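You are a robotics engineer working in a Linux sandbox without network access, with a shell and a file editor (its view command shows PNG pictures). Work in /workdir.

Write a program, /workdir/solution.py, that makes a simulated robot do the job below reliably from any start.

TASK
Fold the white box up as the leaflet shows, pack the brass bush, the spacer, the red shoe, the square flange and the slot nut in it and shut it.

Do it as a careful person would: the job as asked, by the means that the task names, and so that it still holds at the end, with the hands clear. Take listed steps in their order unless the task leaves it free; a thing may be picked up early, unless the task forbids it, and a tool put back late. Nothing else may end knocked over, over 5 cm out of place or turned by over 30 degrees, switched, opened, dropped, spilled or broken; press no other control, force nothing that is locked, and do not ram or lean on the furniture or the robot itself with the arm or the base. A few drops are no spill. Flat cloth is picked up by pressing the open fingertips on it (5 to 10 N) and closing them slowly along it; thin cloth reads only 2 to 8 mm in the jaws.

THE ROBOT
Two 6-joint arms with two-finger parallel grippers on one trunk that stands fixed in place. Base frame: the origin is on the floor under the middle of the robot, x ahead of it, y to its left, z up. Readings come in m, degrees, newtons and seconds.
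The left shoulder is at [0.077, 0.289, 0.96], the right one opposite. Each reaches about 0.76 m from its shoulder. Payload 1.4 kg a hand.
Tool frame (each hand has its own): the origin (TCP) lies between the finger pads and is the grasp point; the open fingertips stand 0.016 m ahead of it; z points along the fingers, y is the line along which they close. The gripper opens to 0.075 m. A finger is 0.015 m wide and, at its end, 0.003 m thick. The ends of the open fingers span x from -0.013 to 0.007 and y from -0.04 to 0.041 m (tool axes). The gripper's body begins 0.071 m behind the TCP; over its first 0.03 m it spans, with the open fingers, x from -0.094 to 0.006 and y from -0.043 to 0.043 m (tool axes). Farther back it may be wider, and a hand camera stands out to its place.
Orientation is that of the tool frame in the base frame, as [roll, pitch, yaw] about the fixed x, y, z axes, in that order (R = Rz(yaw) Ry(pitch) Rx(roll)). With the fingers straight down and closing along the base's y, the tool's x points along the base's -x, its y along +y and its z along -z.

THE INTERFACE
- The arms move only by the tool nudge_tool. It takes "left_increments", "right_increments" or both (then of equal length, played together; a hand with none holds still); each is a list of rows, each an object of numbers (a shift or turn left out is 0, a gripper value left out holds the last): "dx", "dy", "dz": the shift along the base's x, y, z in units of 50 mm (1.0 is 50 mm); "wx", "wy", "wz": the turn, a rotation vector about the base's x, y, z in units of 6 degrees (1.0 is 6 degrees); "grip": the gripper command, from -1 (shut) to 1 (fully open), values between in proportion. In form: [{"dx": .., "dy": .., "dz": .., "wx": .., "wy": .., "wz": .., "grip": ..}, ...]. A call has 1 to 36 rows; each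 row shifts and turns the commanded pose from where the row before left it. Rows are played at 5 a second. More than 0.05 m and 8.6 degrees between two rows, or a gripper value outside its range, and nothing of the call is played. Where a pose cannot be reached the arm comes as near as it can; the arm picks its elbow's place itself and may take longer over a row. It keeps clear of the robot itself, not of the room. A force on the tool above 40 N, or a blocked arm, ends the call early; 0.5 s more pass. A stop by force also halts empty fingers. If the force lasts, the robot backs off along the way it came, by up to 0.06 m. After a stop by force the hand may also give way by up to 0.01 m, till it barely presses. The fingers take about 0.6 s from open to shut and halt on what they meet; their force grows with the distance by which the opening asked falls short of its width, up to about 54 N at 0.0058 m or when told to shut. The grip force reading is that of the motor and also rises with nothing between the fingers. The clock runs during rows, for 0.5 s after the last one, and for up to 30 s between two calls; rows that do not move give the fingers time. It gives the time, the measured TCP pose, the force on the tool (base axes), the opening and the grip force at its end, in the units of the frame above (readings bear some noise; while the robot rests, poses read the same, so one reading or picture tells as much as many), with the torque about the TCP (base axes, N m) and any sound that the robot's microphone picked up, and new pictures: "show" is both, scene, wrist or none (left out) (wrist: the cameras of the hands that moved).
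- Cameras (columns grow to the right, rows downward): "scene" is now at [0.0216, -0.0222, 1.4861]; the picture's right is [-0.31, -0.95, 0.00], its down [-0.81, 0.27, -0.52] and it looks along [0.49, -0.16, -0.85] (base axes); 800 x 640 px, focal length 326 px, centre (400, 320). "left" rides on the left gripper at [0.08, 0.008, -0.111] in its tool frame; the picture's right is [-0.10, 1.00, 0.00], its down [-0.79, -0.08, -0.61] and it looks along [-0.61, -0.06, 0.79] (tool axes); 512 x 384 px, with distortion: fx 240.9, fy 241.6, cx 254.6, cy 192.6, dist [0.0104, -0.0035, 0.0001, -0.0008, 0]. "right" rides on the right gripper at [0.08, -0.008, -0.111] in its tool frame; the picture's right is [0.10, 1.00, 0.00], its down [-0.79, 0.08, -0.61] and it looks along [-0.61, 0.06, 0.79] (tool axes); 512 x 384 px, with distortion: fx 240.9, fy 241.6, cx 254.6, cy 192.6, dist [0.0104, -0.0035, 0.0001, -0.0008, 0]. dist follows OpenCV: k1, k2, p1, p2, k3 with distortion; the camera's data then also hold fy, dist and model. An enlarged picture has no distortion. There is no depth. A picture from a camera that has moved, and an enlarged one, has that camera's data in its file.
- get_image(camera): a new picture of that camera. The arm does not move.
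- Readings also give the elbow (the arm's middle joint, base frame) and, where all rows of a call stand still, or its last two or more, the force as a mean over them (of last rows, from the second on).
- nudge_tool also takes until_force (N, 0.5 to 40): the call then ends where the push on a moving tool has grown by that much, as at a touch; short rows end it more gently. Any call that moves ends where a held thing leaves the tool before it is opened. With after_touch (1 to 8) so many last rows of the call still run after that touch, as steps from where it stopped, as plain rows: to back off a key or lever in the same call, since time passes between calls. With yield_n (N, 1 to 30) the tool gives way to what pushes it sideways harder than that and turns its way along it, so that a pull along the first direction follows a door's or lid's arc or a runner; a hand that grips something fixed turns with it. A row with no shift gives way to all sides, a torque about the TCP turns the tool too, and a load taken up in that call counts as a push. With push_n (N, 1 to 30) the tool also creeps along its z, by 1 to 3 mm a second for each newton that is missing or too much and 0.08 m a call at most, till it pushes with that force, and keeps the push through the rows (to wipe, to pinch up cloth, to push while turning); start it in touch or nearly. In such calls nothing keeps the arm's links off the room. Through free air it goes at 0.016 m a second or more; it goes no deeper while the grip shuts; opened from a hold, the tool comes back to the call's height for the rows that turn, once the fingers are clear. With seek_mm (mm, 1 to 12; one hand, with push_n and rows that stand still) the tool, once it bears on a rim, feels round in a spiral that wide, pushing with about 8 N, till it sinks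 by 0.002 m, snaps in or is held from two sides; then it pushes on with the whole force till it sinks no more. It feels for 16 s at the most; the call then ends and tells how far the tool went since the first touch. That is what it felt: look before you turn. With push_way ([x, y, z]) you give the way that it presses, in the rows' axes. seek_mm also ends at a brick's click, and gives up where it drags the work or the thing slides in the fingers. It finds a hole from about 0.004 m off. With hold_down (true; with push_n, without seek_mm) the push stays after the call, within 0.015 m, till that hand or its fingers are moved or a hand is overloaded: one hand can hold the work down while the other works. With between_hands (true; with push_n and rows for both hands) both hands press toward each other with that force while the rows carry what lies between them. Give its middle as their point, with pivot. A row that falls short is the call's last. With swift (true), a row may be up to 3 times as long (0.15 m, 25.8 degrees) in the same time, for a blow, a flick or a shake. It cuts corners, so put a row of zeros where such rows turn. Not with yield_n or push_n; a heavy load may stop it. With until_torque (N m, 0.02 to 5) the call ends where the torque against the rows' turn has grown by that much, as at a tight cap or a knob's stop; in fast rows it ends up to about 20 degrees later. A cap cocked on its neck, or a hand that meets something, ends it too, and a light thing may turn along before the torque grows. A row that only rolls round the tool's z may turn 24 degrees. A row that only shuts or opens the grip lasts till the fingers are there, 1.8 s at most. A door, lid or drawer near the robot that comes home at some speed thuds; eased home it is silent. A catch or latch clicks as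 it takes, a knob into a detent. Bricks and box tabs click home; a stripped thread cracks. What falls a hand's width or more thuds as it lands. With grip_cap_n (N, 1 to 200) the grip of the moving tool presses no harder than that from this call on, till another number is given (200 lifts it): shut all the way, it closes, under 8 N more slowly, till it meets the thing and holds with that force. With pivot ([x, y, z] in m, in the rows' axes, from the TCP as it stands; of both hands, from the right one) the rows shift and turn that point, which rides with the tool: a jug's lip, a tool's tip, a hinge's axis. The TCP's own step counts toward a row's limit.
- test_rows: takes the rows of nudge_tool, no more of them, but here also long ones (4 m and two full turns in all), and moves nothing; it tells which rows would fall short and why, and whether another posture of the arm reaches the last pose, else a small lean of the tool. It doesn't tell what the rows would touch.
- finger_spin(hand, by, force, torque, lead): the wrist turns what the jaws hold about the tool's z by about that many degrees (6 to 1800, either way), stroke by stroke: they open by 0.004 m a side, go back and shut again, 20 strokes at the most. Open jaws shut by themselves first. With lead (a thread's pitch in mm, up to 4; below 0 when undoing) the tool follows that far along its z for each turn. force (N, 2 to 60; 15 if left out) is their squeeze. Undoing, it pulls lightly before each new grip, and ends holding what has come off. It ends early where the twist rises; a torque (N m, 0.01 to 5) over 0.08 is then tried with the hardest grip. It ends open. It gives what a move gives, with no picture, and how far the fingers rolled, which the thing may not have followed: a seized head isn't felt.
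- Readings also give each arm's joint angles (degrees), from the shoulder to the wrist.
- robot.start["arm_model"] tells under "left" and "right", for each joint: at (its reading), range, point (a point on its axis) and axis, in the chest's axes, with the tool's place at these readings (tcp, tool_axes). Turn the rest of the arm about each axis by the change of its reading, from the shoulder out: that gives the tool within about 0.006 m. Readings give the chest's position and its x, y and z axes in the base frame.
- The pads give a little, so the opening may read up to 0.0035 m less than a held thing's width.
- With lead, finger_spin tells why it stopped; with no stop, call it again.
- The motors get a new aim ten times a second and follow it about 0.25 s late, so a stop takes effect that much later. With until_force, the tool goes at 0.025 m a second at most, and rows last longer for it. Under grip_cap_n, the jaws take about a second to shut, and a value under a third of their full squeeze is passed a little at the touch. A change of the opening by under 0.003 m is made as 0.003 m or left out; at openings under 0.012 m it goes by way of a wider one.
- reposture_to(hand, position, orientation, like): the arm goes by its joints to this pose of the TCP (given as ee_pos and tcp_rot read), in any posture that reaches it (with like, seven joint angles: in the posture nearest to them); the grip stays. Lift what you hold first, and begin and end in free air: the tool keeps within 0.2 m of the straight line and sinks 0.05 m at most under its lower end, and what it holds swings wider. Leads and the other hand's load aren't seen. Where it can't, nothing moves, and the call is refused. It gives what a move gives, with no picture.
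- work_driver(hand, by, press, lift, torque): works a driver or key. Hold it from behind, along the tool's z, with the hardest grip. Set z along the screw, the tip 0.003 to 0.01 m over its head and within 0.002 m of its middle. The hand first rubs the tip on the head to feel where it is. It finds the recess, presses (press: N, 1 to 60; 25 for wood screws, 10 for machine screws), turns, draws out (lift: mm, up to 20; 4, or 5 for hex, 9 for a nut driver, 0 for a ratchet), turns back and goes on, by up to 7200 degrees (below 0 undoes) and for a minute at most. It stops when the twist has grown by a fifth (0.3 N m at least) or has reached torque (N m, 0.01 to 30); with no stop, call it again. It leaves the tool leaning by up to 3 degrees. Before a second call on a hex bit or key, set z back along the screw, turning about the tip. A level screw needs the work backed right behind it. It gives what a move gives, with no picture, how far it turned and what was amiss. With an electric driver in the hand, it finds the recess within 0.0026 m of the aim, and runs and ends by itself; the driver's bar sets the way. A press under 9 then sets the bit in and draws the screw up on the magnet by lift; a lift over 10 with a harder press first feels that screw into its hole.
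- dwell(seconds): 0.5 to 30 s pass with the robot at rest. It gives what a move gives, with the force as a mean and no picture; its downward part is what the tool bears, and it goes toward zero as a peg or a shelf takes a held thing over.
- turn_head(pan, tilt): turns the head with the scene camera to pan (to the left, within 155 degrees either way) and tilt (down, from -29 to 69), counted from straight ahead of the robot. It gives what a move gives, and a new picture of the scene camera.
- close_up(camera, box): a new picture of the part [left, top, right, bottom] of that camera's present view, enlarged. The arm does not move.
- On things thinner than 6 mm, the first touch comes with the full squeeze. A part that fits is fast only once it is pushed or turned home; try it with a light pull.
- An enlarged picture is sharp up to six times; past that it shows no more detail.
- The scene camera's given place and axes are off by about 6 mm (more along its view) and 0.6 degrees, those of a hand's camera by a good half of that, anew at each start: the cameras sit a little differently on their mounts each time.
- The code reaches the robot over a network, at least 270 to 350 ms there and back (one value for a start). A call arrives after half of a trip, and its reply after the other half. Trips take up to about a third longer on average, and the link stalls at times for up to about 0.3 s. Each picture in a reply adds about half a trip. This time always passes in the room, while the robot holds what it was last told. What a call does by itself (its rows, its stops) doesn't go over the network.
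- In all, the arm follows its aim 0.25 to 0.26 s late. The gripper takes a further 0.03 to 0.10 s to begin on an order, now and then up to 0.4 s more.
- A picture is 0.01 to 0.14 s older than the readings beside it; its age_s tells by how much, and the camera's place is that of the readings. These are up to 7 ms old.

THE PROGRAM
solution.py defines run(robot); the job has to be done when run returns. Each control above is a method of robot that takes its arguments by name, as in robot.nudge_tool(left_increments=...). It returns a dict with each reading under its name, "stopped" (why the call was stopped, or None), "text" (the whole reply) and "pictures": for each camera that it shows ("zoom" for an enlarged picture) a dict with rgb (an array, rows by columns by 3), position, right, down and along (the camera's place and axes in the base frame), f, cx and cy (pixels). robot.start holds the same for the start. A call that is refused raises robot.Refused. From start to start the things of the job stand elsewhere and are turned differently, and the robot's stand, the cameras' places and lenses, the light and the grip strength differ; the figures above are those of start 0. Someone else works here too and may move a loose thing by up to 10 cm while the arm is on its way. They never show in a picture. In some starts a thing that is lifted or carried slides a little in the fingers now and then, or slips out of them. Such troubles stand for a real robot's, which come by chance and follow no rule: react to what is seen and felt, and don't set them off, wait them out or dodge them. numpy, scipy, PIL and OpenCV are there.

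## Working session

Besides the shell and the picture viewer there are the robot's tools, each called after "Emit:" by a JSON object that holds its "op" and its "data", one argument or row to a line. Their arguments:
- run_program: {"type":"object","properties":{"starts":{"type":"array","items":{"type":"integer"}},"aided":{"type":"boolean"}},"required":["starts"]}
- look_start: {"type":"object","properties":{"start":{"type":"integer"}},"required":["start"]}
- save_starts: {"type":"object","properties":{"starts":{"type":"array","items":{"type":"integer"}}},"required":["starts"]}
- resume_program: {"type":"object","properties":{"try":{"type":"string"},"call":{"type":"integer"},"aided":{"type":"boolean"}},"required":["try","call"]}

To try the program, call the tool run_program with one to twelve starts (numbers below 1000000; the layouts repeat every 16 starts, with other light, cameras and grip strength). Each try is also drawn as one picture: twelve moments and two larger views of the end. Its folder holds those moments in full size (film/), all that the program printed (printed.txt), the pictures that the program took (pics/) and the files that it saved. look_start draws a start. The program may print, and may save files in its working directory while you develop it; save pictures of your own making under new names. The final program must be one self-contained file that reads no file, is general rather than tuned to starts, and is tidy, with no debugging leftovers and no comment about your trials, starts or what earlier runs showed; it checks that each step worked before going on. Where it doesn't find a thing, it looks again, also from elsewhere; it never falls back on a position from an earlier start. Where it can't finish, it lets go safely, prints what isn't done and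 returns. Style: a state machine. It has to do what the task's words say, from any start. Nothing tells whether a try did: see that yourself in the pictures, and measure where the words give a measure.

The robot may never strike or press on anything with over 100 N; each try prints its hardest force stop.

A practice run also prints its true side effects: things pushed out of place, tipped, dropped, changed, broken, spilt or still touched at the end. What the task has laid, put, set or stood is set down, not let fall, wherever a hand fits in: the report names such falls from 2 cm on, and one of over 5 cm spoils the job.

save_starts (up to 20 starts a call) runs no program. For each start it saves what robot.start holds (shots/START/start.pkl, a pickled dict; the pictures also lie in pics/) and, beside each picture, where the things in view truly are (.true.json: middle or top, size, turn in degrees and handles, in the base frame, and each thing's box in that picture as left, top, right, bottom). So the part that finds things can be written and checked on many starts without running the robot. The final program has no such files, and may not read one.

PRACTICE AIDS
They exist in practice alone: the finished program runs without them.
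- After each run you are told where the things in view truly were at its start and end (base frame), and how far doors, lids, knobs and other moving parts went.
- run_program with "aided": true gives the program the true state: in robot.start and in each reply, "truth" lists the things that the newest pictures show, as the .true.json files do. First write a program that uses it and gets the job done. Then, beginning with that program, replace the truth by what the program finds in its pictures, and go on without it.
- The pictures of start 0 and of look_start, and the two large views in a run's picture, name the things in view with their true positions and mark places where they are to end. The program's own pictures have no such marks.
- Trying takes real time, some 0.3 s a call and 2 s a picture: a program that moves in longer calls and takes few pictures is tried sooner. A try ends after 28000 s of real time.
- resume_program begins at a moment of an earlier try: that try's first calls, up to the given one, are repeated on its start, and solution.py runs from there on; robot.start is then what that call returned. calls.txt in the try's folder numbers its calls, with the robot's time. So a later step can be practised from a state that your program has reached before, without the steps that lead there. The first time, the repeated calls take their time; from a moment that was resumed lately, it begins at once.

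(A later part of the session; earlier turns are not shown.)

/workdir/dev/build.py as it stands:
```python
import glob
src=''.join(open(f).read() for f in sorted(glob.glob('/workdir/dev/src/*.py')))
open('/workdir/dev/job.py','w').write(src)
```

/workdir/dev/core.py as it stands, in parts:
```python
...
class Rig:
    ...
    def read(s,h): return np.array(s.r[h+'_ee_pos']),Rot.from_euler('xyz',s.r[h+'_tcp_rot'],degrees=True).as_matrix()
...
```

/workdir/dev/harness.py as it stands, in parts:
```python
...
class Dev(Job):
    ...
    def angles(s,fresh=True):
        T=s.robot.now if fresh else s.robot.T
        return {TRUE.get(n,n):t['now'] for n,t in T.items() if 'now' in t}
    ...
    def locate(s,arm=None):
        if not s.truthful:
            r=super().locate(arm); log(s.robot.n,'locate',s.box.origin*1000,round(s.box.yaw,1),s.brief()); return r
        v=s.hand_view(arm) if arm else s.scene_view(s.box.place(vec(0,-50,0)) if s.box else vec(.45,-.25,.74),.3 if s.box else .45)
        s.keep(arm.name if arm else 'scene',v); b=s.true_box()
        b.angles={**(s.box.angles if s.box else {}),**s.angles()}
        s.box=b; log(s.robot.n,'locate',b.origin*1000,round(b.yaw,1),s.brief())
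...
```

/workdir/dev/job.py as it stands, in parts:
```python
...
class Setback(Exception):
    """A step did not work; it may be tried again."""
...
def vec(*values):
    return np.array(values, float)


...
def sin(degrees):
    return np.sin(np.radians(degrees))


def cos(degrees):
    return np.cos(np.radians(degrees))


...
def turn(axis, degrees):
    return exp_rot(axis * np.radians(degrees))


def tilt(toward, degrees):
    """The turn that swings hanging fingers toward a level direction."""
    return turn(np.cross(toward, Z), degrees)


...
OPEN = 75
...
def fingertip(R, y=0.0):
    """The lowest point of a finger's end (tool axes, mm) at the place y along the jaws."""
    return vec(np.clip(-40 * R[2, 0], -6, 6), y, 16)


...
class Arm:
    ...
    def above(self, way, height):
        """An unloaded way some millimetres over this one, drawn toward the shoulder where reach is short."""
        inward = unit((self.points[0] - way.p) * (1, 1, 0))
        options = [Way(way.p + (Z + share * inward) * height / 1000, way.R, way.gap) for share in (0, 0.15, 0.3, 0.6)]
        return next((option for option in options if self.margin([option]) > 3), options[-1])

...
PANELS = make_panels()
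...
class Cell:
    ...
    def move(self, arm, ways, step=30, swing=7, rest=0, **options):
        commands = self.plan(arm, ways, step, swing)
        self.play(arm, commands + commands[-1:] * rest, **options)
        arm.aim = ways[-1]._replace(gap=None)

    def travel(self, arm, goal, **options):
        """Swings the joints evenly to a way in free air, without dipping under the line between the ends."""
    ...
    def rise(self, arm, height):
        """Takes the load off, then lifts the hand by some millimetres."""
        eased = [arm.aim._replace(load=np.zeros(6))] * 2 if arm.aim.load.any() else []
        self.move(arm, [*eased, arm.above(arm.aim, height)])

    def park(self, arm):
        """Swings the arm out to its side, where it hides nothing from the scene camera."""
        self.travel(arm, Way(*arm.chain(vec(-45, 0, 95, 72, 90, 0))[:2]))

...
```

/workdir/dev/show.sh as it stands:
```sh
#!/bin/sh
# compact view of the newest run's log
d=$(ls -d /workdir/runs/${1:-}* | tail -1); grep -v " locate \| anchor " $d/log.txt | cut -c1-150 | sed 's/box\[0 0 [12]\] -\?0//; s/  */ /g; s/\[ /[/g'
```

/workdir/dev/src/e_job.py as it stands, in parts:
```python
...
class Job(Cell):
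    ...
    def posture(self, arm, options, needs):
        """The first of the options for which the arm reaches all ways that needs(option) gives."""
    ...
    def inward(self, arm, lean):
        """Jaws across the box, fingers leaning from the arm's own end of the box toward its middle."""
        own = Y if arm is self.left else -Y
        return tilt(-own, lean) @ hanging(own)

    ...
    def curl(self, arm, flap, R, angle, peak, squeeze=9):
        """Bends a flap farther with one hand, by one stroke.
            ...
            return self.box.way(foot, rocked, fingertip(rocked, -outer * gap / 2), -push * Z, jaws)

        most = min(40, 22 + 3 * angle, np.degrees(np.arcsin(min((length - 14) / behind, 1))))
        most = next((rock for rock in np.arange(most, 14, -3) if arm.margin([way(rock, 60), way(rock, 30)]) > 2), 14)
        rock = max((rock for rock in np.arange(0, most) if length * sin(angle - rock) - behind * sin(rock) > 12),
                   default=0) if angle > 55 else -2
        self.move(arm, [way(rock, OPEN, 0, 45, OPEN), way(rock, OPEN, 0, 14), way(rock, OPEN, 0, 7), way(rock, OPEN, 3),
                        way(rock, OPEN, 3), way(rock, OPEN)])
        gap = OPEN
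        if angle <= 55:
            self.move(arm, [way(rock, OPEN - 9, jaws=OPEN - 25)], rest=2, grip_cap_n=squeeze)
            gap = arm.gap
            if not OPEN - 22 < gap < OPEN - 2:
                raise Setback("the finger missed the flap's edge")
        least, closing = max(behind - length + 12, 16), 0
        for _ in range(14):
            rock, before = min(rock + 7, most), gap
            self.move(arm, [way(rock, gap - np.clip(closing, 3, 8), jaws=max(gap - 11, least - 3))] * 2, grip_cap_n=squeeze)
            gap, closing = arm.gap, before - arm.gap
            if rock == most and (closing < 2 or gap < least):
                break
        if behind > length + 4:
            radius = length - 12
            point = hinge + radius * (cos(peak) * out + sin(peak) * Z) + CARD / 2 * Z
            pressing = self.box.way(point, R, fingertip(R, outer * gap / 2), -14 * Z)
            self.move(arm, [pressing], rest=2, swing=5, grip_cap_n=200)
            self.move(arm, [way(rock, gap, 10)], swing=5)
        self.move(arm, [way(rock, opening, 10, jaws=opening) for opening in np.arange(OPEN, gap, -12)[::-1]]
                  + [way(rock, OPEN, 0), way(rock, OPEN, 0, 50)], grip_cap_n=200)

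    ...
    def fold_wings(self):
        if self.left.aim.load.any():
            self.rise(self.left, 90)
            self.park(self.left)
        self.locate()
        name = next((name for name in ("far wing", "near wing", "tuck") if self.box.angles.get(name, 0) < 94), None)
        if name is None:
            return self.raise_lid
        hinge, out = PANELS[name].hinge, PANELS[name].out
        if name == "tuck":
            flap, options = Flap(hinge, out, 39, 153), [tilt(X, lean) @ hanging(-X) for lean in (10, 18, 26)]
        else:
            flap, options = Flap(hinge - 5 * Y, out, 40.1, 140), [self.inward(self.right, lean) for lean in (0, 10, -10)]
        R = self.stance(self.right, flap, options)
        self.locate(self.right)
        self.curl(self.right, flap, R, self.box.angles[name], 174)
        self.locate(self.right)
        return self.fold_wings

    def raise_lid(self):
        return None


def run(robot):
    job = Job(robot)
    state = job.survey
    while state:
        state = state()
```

```bash
cd /workdir && python - <<'E'
p='dev/src/e_job.py'; s=open(p).read()
old=s[s.index("        gap = OPEN\n        if angle <= 55:"):s.index("        if behind > length + 4:")]
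new='''        gap = OPEN
        if angle <= 55:
            self.move(arm, [way(rock, OPEN - 9, jaws=OPEN - 25)], rest=2, grip_cap_n=squeeze)
            gap = arm.gap
            if not OPEN - 30 < gap < OPEN - 2:
                raise Setback("the finger missed the flap's edge")
        least, closing = max(behind - length + 12, 16), 0
        for _ in range(14):
            rock, before = min(rock + 7, most), gap
            steep = sin(angle) + behind * sin(rock) / length > 0.75
            self.move(arm, [way(rock, gap - np.clip(closing, 3, 8), jaws=max(gap - (11 if steep else 6), least - 3))] * 2,
                      grip_cap_n=squeeze)
            gap, closing = arm.gap, before - arm.gap
            if rock == most and (closing < 4 or gap < least or not steep):
                break
'''
s=s.replace(old,new)
s=s.replace("self.curl(self.right, flap, R, self.box.angles[name], 174)","self.curl(self.right, flap, R, self.box.angles[name], 174, 18 if self.box.angles[name] < 3 else 8)")
old=s[s.index("    def raise_lid("):s.index("def run(robot):")]
new='''    def clamp(self, side):
        """Holds the box by pinching a side wall near its front end with the left hand."""
        arm, out = self.left, PANELS[side].out

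        def way(R, height, gap, push=0):
            return self.box.way(86 * out + vec(0, 42, height), R, fingertip(R), -push * Z, gap)

        options = [tilt(X, ahead) @ self.inward(arm, lean) for ahead in (0, 6) for lean in (43, 50)]
        R = self.posture(arm, options, lambda R: [way(R, 32, 30), way(R, 100, 30)])
        self.travel(arm, way(R, 100, 30))
        self.move(arm, [way(R, 32, 30)] * 2 + [way(R, 32, 0)], rest=3, grip_cap_n=30)
        self.move(arm, [way(R, 32, 0, 8)])

    def raise_lid(self):
        self.locate()
        self.clamp("near")
        arm, hinge = self.right, PANELS["back"].hinge

        def way(R, angle, gap, height=0):
            along, up = sin(angle) * Z - cos(angle) * Y, cos(angle) * Z + sin(angle) * Y
            return self.box.way(hinge + 78 * X + 130 * along + 22 * up + height * Z, R, vec(0, 0, 8), gap=gap)

        options = [tilt(X, ahead) @ self.inward(arm, lean) for ahead in (5, 10) for lean in (10, 0, 20)]
        R = self.posture(arm, options, lambda R: [way(R, 0, 30), way(R, 0, 30, 70), way(R, 65, 30), way(R, 65, 30, 50)])
        self.travel(arm, way(R, 0, 30, 70))
        self.move(arm, [way(R, 0, 30)] * 2 + [way(R, 0, 0)], rest=5, grip_cap_n=8)
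        self.move(arm, [way(R, angle, None) for angle in range(5, 70, 6)], step=15, rest=1)
        self.move(arm, [way(R, angle, None) for angle in range(60, 30, -6)] + [way(R, 32, 30)] * 3, step=15, grip_cap_n=200)
        self.rise(arm, 90)
        self.locate()
        return self.shut

    def shut(self):
        arm, rest = self.right, self.box.angles["back"]

        def way(R, back, lid, away=0, reach=125, push=0):
            along, behind = turn(-X, back + lid) @ -Y, turn(-X, back + lid) @ -Z
            root = PANELS["back"].hinge + 49.4 * (sin(back) * Z - cos(back) * Y)
            if back + lid < 90:
                point = root + 153 * along - 28 * Z - (3 + away) * Y
            else:
                point = root + reach * along + (3 + away) * behind
            return self.box.way(point, R, vec(-6, 0, 16), -push * behind, 0)

        options = [tilt(X, ahead) @ self.inward(arm, lean) for lean in (43, 50) for ahead in (10, 0, 20)]
        R = self.posture(arm, options, lambda R: [way(R, rest, 0, 25), way(R, 90, 0), way(R, 90, 90)])
        self.travel(arm, arm.above(way(R, rest, 0, 25), 70))
        self.move(arm, [way(R, rest, 0, 25)] + [way(R, back, 0) for back in np.arange(rest, 90, 7)], step=15)
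        self.move(arm, [way(R, 88, lid, push=1) for lid in range(5, 36, 6)], step=15, rest=1)
        self.move(self.left, [self.left.aim._replace(gap=30, load=np.zeros(6))], rest=2, grip_cap_n=200)
        self.rise(self.left, 50)
        self.park(self.left)
        self.move(arm, [way(R, 86, lid, push=1) for lid in range(41, 95, 6)], step=15, rest=1)
        self.move(arm, [way(R, 90, 90, push=8)], rest=2)
        self.rise(arm, 60)
        self.park(arm)
        self.locate()
        return None


'''
s=s.replace(old,new)
open(p,'w').write(s)
E
cat > solution.py <<'E'
import sys; sys.path.insert(0,'/workdir/dev')
import harness
def run(robot): harness.run(robot,resume=('060_start12',228),state='fold_wings',focus=(0,-40,70),most=8,fine={'shut':3},film=('raise_lid','shut'))
E
```

```text
(no output)
```

Emit:
{"op": "resume_program", "data": {
  "try": "060_start12",
  "call": 228,
  "aided": true
}}

```text
start 12: the program ran to its end; ended at 602 s after 47 calls; force stops 0; side effects: sample box right side is still touched; picture: runs/065_start12/film.png
truly, at the start (base frame, m): white box middle [0.477, -0.137, 0.741], turned 165.0 degrees; brass bush middle [0.665, 0.299, 0.75], turned 50.0 degrees; white box inside top [0.476, -0.139, 0.743], turned 165.0 degrees; spacer middle [0.622, 0.19, 0.748], turned -124.0 degrees; red shoe middle [0.548, 0.212, 0.749], turned 56.0 degrees; square flange middle [0.462, 0.211, 0.748], turned -67.0 degrees; slot nut middle [0.403, 0.3, 0.75], turned 87.0 degrees; white box right side middle [0.369, -0.108, 0.741], turned to -0.0 degrees (shut 90.0, open 0.0); white box right front ear middle [0.397, -0.004, 0.741], turned to -0.0 degrees (shut 90.0, open 0.0); white box right back ear middle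 [0.342, -0.21, 0.741], turned to 0.0 degrees (shut 90.0, open 0.0); white box front wall middle [0.504, -0.034, 0.741], turned to -0.0 degrees (shut 90.0, open 0.0); white box back wall middle [0.449, -0.24, 0.741], turned to -0.0 degrees (shut 90.0, open 0.0); white box wall top middle [0.512, -0.007, 0.741], turned to -0.0 degrees (shut 90.0, open 0.0); white box inner wall middle [0.519, 0.019, 0.741], turned to -0.0 degrees (shut 90.0, open 0.0); white box right lid wing middle [0.325, -0.314, 0.741], turned to 0.0 degrees (shut 90.0, open 0.0); black collet nut middle [0.439, 0.459, 0.752], turned 0.0 degrees
truly, at the end (base frame, m): white box middle [0.424, -0.111, 0.744], turned 176.0 degrees; brass bush middle [0.665, 0.299, 0.75], turned 50.0 degrees; white box inside top [0.424, -0.112, 0.745], turned 176.0 degrees; spacer middle [0.622, 0.19, 0.748], turned -124.0 degrees; red shoe middle [0.548, 0.212, 0.749], turned 56.0 degrees; square flange middle [0.462, 0.211, 0.748], turned -67.0 degrees; slot nut middle [0.403, 0.3, 0.75], turned 87.0 degrees; white box right side middle [0.337, -0.105, 0.766], turned to 91.1 degrees (shut 90.0, open 0.0); white box wall top middle [0.427, -0.032, 0.793], turned to 85.5 degrees (shut 90.0, open 0.0); white box inner wall middle [0.428, -0.036, 0.769], turned to 93.7 degrees (shut 90.0, open 0.0); white box front wall middle [0.428, -0.029, 0.769], turned to 89.4 degrees (shut 90.0, open 0.0); white box left lid wing middle [0.49, -0.316, 0.797], turned to 93.6 degrees (shut 90.0, open 0.0); white box right back ear middle [0.359, -0.187, 0.766], turned to 85.8 degrees (shut 90.0, open 0.0); white box left front ear middle [0.486, -0.036, 0.771], turned to 89.6 degrees (shut 90.0, open 0.0); white box lid flap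 middle [0.404, -0.377, 0.816], turned to 99.1 degrees (shut 90.0, open 0.0); white box lid middle [0.41, -0.313, 0.776], turned to 5.1 degrees (shut 90.0, open 0.0)
truly, parts that move: white box right side turns from 90 (shut) to 0 (open) degrees: -0 at the start, -0 to 91.6 on the way, 91.1 at the end; white box right front ear turns from 90 (shut) to 0 (open) degrees: -0 at the start, -0 to -0 on the way, -0 at the end; white box right back ear turns from 90 (shut) to 0 (open) degrees: 0 at the start, 0 to 88.3 on the way, 85.8 at the end; white box front wall turns from 90 (shut) to 0 (open) degrees: -0 at the start, -0 to 89.4 on the way, 89.4 at the end; white box back wall turns from 90 (shut) to 0 (open) degrees: -0 at the start, -0.1 to -0 on the way, 0 at the end; white box wall top turns from 90 (shut) to 0 (open) degrees: -0 at the start, -0 to 85.5 on the way, 85.5 at the end; white box inner wall turns from 90 (shut) to 0 (open) degrees: -0 at the start, -0 to 93.7 on the way, 93.7 at the end; white box right lid wing turns from 90 (shut) to 0 (open) degrees: 0 at the start, 0 to 172 on the way, 97.5 at the end
SETBACK the right arm cannot reach the box
```

```bash
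cd /workdir && dev/show.sh
```

```text
== fold_wings 228 513.5
234 curl:778 r [-126 -217 -1] [-51 -217 0] g74.8 F [-3 0 -19] 
235 curl:782 r [-108 -219 -1] [-51 -219 0] g57.2 F [-3 1 -16] nW=50 
236 curl:790 r [-49 -218 2] [-96 -218 6] g47.2 F [-2 0 -18] nW=73 
237 curl:790 r [-50 -218 2] [-87 -218 10] g38.0 F [0 0 -18] nW=93 
238 curl:790 r [-52 -219 3] [-79 -219 13] g29.2 F [1 1 -17] nW=113 
239 curl:790 r [-54 -218 4] [-72 -218 14] g20.0 F [2 0 -18] nW=141 
241 play:526 l [-227 590 261] g0.0 F [0 0 0] box[1 1 2] 2 nW=123 fB=85 STOP:row 2 (right hand): the held thing left the tool; the comma 
242 curl:790 r [-59 -220 5] [-69 -220 12] g12.0 F [6 1 -15] box[0 2 9] 2 tilt6 nW=136 
243 curl:790 r [-59 -220 7] [-68 -220 16] g11.6 F [8 2 -16] box[1 2 2] 2 nW=138 
244 curl:801 r [-33 -219 39] [-93 -220 84] g75.2 F [1 1 7] box[2 2 2] 3 nW=80 
== fold_wings 245 547.2
250 curl:778 r [-30 -220 3] [-98 -220 33] g74.4 F [-3 -1 -23] 
251 curl:790 r [-32 -221 4] [-87 -221 35] g62.8 F [-2 1 -19] box[-1 0 2] 0 nW=93 
252 curl:790 r [-33 -221 5] [-77 -221 32] g51.6 F [-1 0 -21] box[-1 0 2] 0 nW=110 
253 curl:790 r [-34 -221 4] [-69 -221 26] g41.2 F [-1 0 -21] box[-1 0 2] 0 nW=126 
254 curl:790 r [-34 -220 5] [-61 -221 21] g31.6 F [0 0 -21] box[-1 0 2] 0 nW=144 
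255 curl:790 r [-34 -221 5] [-53 -221 17] g21.6 F [-1 0 -22] box[-1 0 2] 0 nW=159 
256 curl:799 r [-52 -220 5] [-30 -220 6] g22.0 F [0 0 -13] box[-1 0 2] 0 nW=172 
257 curl:800 r [-31 -220 4] [-50 -220 15] g22.0 F [-1 0 -12] box[-1 0 2] 0 nW=159 
258 curl:801 r [-33 -220 49] [-96 -220 88] g74.4 F [1 0 1] box[-1 0 2] 0 nW=98 
== fold_wings 259 570.3
== raise_lid 260 570.3
264 clamp:992 l [-87 42 32] g2.4 F [0 1 2] box[0 1 2] 0 
265 clamp:993 l [-85 40 33] g2.4 F [0 1 -8] 
267 raise_lid:1007 r [81 -214 18] g2.8 F [1 -1 -5] fW=96 top=86 
269 raise_lid:1008 r [81 -131 121] g2.8 F [-1 3 -1] box[2 3 8] 1 tilt4 fW=90 near=92 lid=7 fB=86 nB=88 
271 raise_lid:1009 r [63 -183 81] [93 -183 83] g30.4 F [1 -1 -3] box[-1 0 4] -1 tilt2 fW=94 lid=5 fB=85 nB=86 
== shut 274 600.2
SETBACK the right arm cannot reach the box
end {'near': 91.1, 'top': 85.5, 'inner': 93.7, 'front': 89.4, 'far wing': 93.6, 'near back ear': 85.8, 'far front ear': 89.6, 'tuck': 99.1, 'lid': 5.1
```

```bash
cd /workdir; wc -l dev/src/*.py dev/*.py
```

```text
   216 dev/src/a_base.py
   120 dev/src/b_box.py
   121 dev/src/c_vision.py
   147 dev/src/d_cell.py
   442 dev/src/e_job.py
     3 dev/build.py
   121 dev/core.py
    32 dev/fake.py
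    97 dev/harness.py
  1046 dev/job.py
    59 dev/kin.py
    14 dev/sheet.py
   108 dev/vis.py
  2526 total
```

```bash
cd /workdir; cat dev/src/a_base.py dev/src/b_box.py
```

```text
"""Folds the white mailer box, packs five parts in it and shuts it.

The box frame has its origin on the table under the middle of the floor, Y toward the front wall and
Z up. Places in it are given in millimetres, places in the base frame in metres, angles in degrees.
"""
import re
from collections import namedtuple

import cv2
import numpy as np
from scipy.ndimage import gaussian_filter, map_coordinates
from scipy.optimize import least_squares
from scipy.spatial.transform import Rotation

X, Y, Z = np.eye(3)


class Setback(Exception):
    """A step did not work; it may be tried again."""


# ---------------------------------------------------------------------------------------- geometry

def vec(*values):
    return np.array(values, float)


def unit(v):
    return v / np.linalg.norm(v)


def sin(degrees):
    return np.sin(np.radians(degrees))


def cos(degrees):
    return np.cos(np.radians(degrees))


def wrap(degrees, period=360):
    return (degrees + period / 2) % period - period / 2


def skew(v):
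    return np.array([[0, -v[2], v[1]], [v[2], 0, -v[0]], [-v[1], v[0], 0]])


def exp_rot(v):
    return cv2.Rodrigues(np.array(v, float))[0]


def log_rot(R):
    return Rotation.from_matrix(R).as_rotvec()


def turn(axis, degrees):
    return exp_rot(axis * np.radians(degrees))


def tilt(toward, degrees):
    """The turn that swings hanging fingers toward a level direction."""
    return turn(np.cross(toward, Z), degrees)


def hanging(x_axis):
    """Tool orientation with the fingers straight down."""
    return np.c_[x_axis, np.cross(-Z, x_axis), -Z]


def corners(xs, ys, zs):
    return np.array([(x, y, z) for x in xs for y in ys for z in zs], float)


# -------------------------------------------------------------------------------------------- arms

OPEN = 75

# A tool pose in the base frame, the opening in mm (None keeps it) and the wrench that the tool exerts.
Way = namedtuple("Way", "p R gap load", defaults=(None, np.zeros(6)))


def fingertip(R, y=0.0):
    """The lowest point of a finger's end (tool axes, mm) at the place y along the jaws."""
    return vec(np.clip(-40 * R[2, 0], -6, 6), y, 16)


def hand_hulls(gap):
    """Convex pieces of a hand (tool axes, mm): two fingers, rail, motor and camera."""
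    sections = ((16, -6, 6.5, 0, 3), (-35, -53, 7, 1, 17), (-54, -95, 7.5, 2, 24), (-72, -95, 7.5, 2, 27))
    fingers = [np.vstack([corners((x0, x1), (side * (gap / 2 + y0), side * (gap / 2 + y1)), (z,))
                          for z, x0, x1, y0, y1 in sections]) for side in (1, -1)]
    return fingers + [corners((-95, 8), (-43, 43), (-92, -65)), corners((-74, -14), (-30, 30), (-190, -92)),
                      corners((-14, 95), (-20, 20), (-132, -100))]


class Arm:
    """Kinematics of one arm, a fitted model of how it differs from its readings, and its command."""

    JOINTS = [0, 1, 3, 4, 5, 6]
    STIFFNESS = vec(320, 360, 320, 16, 14, 10)
    FLEX = vec(1, 1, 1, 12, 12, 12) / 1000
    SEED = vec(20, 20, 100, 50, 90, 0)

    def __init__(self, name, start):
        model, chest = start["arm_model"][name], vec(*start["chest position"])
        self.name = name
        self.zero, self.range, self.points, axes = (
            np.array(model[key], float)[self.JOINTS] for key in ("at", "range", "point", "axis"))
        self.points += chest
        self.axes = axes / np.linalg.norm(axes, axis=1)[:, None]
        self.tcp = model["tcp"] + chest
        self.tool = Rotation.from_matrix(np.transpose(model["tool_axes"])).as_matrix()
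        self.errors = np.zeros(24)
        self.views = []
        self.adrift = False
        self.update(start)
        self.yield_command()

    def update(self, reply):
        self.q = vec(*reply[self.name + "_joint angles"])[self.JOINTS]
        self.gap = 1000 * reply[self.name + "_finger_gap"]
        self.read = (vec(*reply[self.name + "_ee_pos"]),
                     Rotation.from_euler("xyz", reply[self.name + "_tcp_rot"], degrees=True).as_matrix())

    def yield_command(self):
        """Takes the present pose as the commanded one, as the robot does after a stop."""
        self.command, self.aim = self.read, self.pose()

    def pose(self):
        error = self.error(self.q)
        return Way(self.read[0] + error[3:], exp_rot(error[:3]) @ self.read[1])

    def chain(self, q):
        R, t, points, axes = np.eye(3), np.zeros(3), [], []
        for point, axis, angle in zip(self.points, self.axes, np.radians(q - self.zero)):
            points.append(R @ point + t)
            axes.append(R @ axis)
            step = exp_rot(axes[-1] * angle)
            R, t = step @ R, step @ (t - points[-1]) + points[-1]
        p, points, axes = R @ self.tcp + t, np.array(points), np.array(axes)
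        return p, R @ self.tool, points, np.vstack([np.cross(axes, p - points).T, axes.T])

    def solve(self, p, R, q=SEED):
        """Joint angles for a pose as read, and whether they reach it."""
        weight = vec(1, 1, 1, 0.2, 0.2, 0.2)
        for _ in range(60):
            now_p, now_R, _, J = self.chain(q)
            miss = weight * np.r_[p - now_p, log_rot(R @ now_R.T)]
            if np.linalg.norm(miss) < 1e-4:
                break
            J = J * weight[:, None]
            step = np.degrees(J.T @ np.linalg.solve(J @ J.T + 1e-4 * np.eye(6), miss))
            q, before = np.clip(q + step * min(1, 20 / np.abs(step).max()), *self.range.T), q
            if np.abs(q - before).max() < 1e-2:
                break
        return q, np.linalg.norm(miss) < 1e-3

    def basis(self, q):
        """Turn and shift of the hand per unit of joint offset, sag, shoulder error and camera mount."""
        p, R, points, J = self.chain(q)
        masses = ((1, 1.3, points[1:3].mean(0)), (2, 1.0, points[2:4].mean(0)), (3, 0.45, points[4]),
                  (4, 0.4, points[5]), (5, 0.7, p + R @ vec(-0.04, 0, -0.09)))
        gravity = [sum(-9.8 * mass * (at - points[j]) @ np.cross(Z, J[3:, j]) for link, mass, at in masses
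                       if link >= j) for j in range(6)]
        J, one, none = np.roll(J, 3, 0), np.eye(3), np.zeros((3, 3))
        return np.hstack([J * 0.03, J * gravity * [0, 0.001, 0.001, 0.008, 0.008, 0.008],
                          np.vstack([one, -skew(p - self.points[0])]) * 0.012, np.vstack([none, one]) * 0.008,
                          np.vstack([R, skew(R @ vec(0.08, 0, -0.111)) @ R]) * 0.006, np.vstack([none, R]) * 0.005])

    def error(self, q):
        return self.basis(q)[:, :18] @ self.errors[:18]

    def learn(self, correction, weight):
        """Refits the error model with one more measured correction of the hand camera's pose."""
        self.views.append((weight @ self.basis(self.q), weight @ correction))
        A, b = (np.concatenate(part) for part in zip(*self.views))
        self.errors = np.linalg.solve(A.T @ A + np.eye(len(self.errors)), A.T @ b)

    def order(self, way, q=SEED):
        """The pose to command so that the tool truly stands at a way and exerts its load, the joints, their room."""
        for _ in range(2):
            error = self.error(q)
            p, R = way.p - error[3:], exp_rot(-error[:3]) @ way.R
            q, reached = self.solve(p, R, q)
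        now_p, now_R, _, J = self.chain(q)
        wound = q + np.degrees(J.T @ way.load * (1 / self.STIFFNESS + self.FLEX))
        wound_p, wound_R = self.chain(wound)[:2]
        room = min(np.min([q, wound] - self.range[:, 0]), np.min(self.range[:, 1] - [q, wound]), q[2] - 20)
        return (p + wound_p - now_p, wound_R @ now_R.T @ R), q, max(room, 0) if reached else -1.0

    def margin(self, ways):
        """The least room in degrees that the joints have at these ways; below zero if out of reach."""
        least, q = 90.0, self.SEED
        for way in ways:
            _, q, room = self.order(way, q)
            least = min(least, room)
            if least < 0:
                break
        return least

    def above(self, way, height):
        """An unloaded way some millimetres over this one, drawn toward the shoulder where reach is short."""
        inward = unit((self.points[0] - way.p) * (1, 1, 0))
        options = [Way(way.p + (Z + share * inward) * height / 1000, way.R, way.gap) for share in (0, 0.15, 0.3, 0.6)]
        return next((option for option in options if self.margin([option]) > 3), options[-1])

    def torques(self):
        """What the joints exert, from how far they lag behind their command."""
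        p, R = self.chain(self.q)[:2]
        wound = self.solve(self.command[0] + p - self.read[0], self.command[1] @ self.read[1].T @ R, self.q)[0]
        return self.STIFFNESS * np.radians(wound - self.q)

    def effort(self):
        """The force that the tool exerts."""
        J, weight = self.chain(self.q)[3], 1 / vec(0.8, 1.0, 0.8, 0.15, 0.12, 0.1)
        return np.linalg.lstsq(J[:3].T * weight[:, None], self.torques() * weight, rcond=None)[0]


# --------------------------------------------------------------------------------------------- box

CARD = 2.8
Panel = namedtuple("Panel", "parent hinge out outline")
Flap = namedtuple("Flap", "hinge out length crease")


def make_panels():
    """The flat blank: each panel's parent, a point of its crease, the way it sticks out, its outline."""
    def both(half):
        return half + [(-x, y) for x, y in half[::-1]]

    panels = {
        "floor": (None, (0, 0), Y, both([(86.5, -81.5), (86.5, 81.5)])),
        "front": ("floor", (0, 81.5), Y, both([(87, 81.5), (87, 130.7)])),
        "top": ("front", (0, 130.7), Y, both([(83.4, 130.7), (83.4, 137.4)])),
        "inner": ("top", (0, 137.4), Y,
                  both([(83.4, 137.4), (81.2, 183.7), (65, 183.7), (63, 186.6), (31, 186.6), (29, 183.7)])),
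        "back": ("floor", (0, -81.5), -Y, both([(86.5, -130.9), (86.5, -81.5)])),
        "lid": ("back", (0, -130.9), -Y, both([(82.5, -284), (82.5, -130.9)])),
        "tuck": ("lid", (0, -284), -Y, both([(65.4, -323), (76.4, -284)]))}
    for sign, side in ((1, "far"), (-1, "near")):
        for name, parent, (hinge_x, hinge_y), out, outline in (
                (side, "floor", (86.5, 0), sign * X, [(86.5, -78.5), (135.7, -78.5), (135.7, 78.5), (86.5, 78.5)]),
                (side + " front ear", side, (86.5, 78.5), Y,
                 [(89.7, 78.5), (133.7, 78.5), (133.7, 117.5), (124.3, 137.6), (89.7, 137.6)]),
                (side + " back ear", side, (86.5, -78.5), -Y,
                 [(89.7, -135), (124.3, -135), (133.7, -114.5), (133.7, -78.5), (89.7, -78.5)]),
                (side + " wing", "lid", (82.5, -215), sign * X,
                 [(82.5, -136.5), (82.5, -277), (122.6, -261), (122.6, -181), (114, -165), (106, -153),
                  (98, -145), (90, -139.5)])):
            panels[name] = (parent, (sign * hinge_x, hinge_y), out, [(sign * x, y) for x, y in outline][::sign])
    return {name: Panel(parent, vec(*hinge, CARD / 2), out, np.array(outline, "f4"))
            for name, (parent, hinge, out, outline) in panels.items()}


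def make_rim(step=3):
    """Points on the panels' outlines: panel number, place, outward normal and whether the card is cut there."""
    slots = [np.array([(x - 18, 72.4), (x - 18, 76.7), (x + 18, 76.7), (x + 18, 72.4)], "f4") for x in (47, -47)]
    rim = []
    for number, outline in [*enumerate(panel.outline for panel in PANELS.values()), *((0, slot) for slot in slots)]:
        for a, b in zip(outline, np.roll(outline, -1, 0)):
            count = int(np.linalg.norm(b - a) / step)
            normal = unit(b - a)[::-1] * (1, -1)
            for k in range(count):
                point = a + (b - a) * (k + 0.5) / count
                beyond = tuple(map(float, point + 0.6 * normal))
                cut = any(outline is slot for slot in slots) or all(
                    cv2.pointPolygonTest(panel.outline, beyond, False) < 0 for panel in PANELS.values())
                rim.append((number, *point, *normal, cut))
    rim = np.array(rim)
    flat = np.zeros((len(rim), 1))
    return rim[:, 0].astype(int), np.c_[rim[:, 1:3], flat + CARD / 2], np.c_[rim[:, 3:5], flat], rim[:, 5] > 0


def make_chart():
    """The number of the panel at each millimetre of the flat blank, 255 beside it."""
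    chart = np.full((700, 700), 255, "u1")
    for number, panel in enumerate(PANELS.values()):
        cv2.fillPoly(chart, [((panel.outline + 350) * 16).astype("i4")], number, shift=4)
    return chart


PANELS = make_panels()
RIM_PANEL, RIM_POINT, RIM_NORMAL, RIM_CUT = make_rim()
CHART = make_chart()


def set_after(peak):
    """The angle that a crease keeps after it was bent this far."""
    return 0.6 * max(peak - 15, 0)


def crease_moment(angle, length):
    """N mm that it takes to bend a crease of this length on beyond an angle."""
    return 1.2 * length * np.radians(0.4 * angle + 9)


class Box:
    """Where the box stands and how far each crease is bent."""

    def __init__(self, x, y, yaw, table, angles=None):
        self.origin, self.yaw, self.R = vec(x, y, table), yaw, turn(Z, yaw)
        self.angles = dict(angles or {})

    def changed(self, shift=(0, 0, 0), **angles):
        return Box(*(self.origin[:2] + shift[:2]), self.yaw + shift[2], self.origin[2], {**self.angles, **angles})

    def place(self, point):
        return self.origin + point @ self.R.T / 1000

    def local(self, p):
        return 1000 * (p - self.origin) @ self.R

    def way(self, point, R, tip, force=np.zeros(3), gap=None):
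        """The way that puts a point of the tool (tip) on a point of the box and exerts a force there."""
        R, force = self.R @ R, self.R @ force
        lever = R @ tip / 1000
        return Way(self.place(point) - lever, R, gap, np.r_[force, np.cross(lever, force)])

    def frames(self):
        """For each panel the turn and shift from the flat blank to its present place in the box frame."""
        frames = {None: (np.eye(3), np.zeros(3))}
        for name, panel in PANELS.items():
            R, t = frames[panel.parent]
            bend = tilt(panel.out, self.angles.get(name, 0))
            frames[name] = R @ bend, R @ (panel.hinge - bend @ panel.hinge) + t
        return tuple(np.array(part) for part in zip(*(frames[name] for name in PANELS)))

    def covers(self, eye, targets):
        """For rays from the eye to targets (box frame), the share of the way at which they first meet card."""
        first = np.full(len(targets), np.inf)
        for number, (R, t) in enumerate(zip(*self.frames())):
            start, along = (eye - t) @ R, (targets - eye) @ R
            share = (CARD / 2 * (1 + np.sign(start[2] - CARD / 2)) - start[2]) / (along[:, 2] + 1e-9)
            column, row = np.clip(np.round(start[:2] + share[:, None] * along[:, :2]) + 350, 0, 699).astype(int).T
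            first = np.where((CHART[row, column] == number) & (share > 0), np.minimum(first, share), first)
        return first
```

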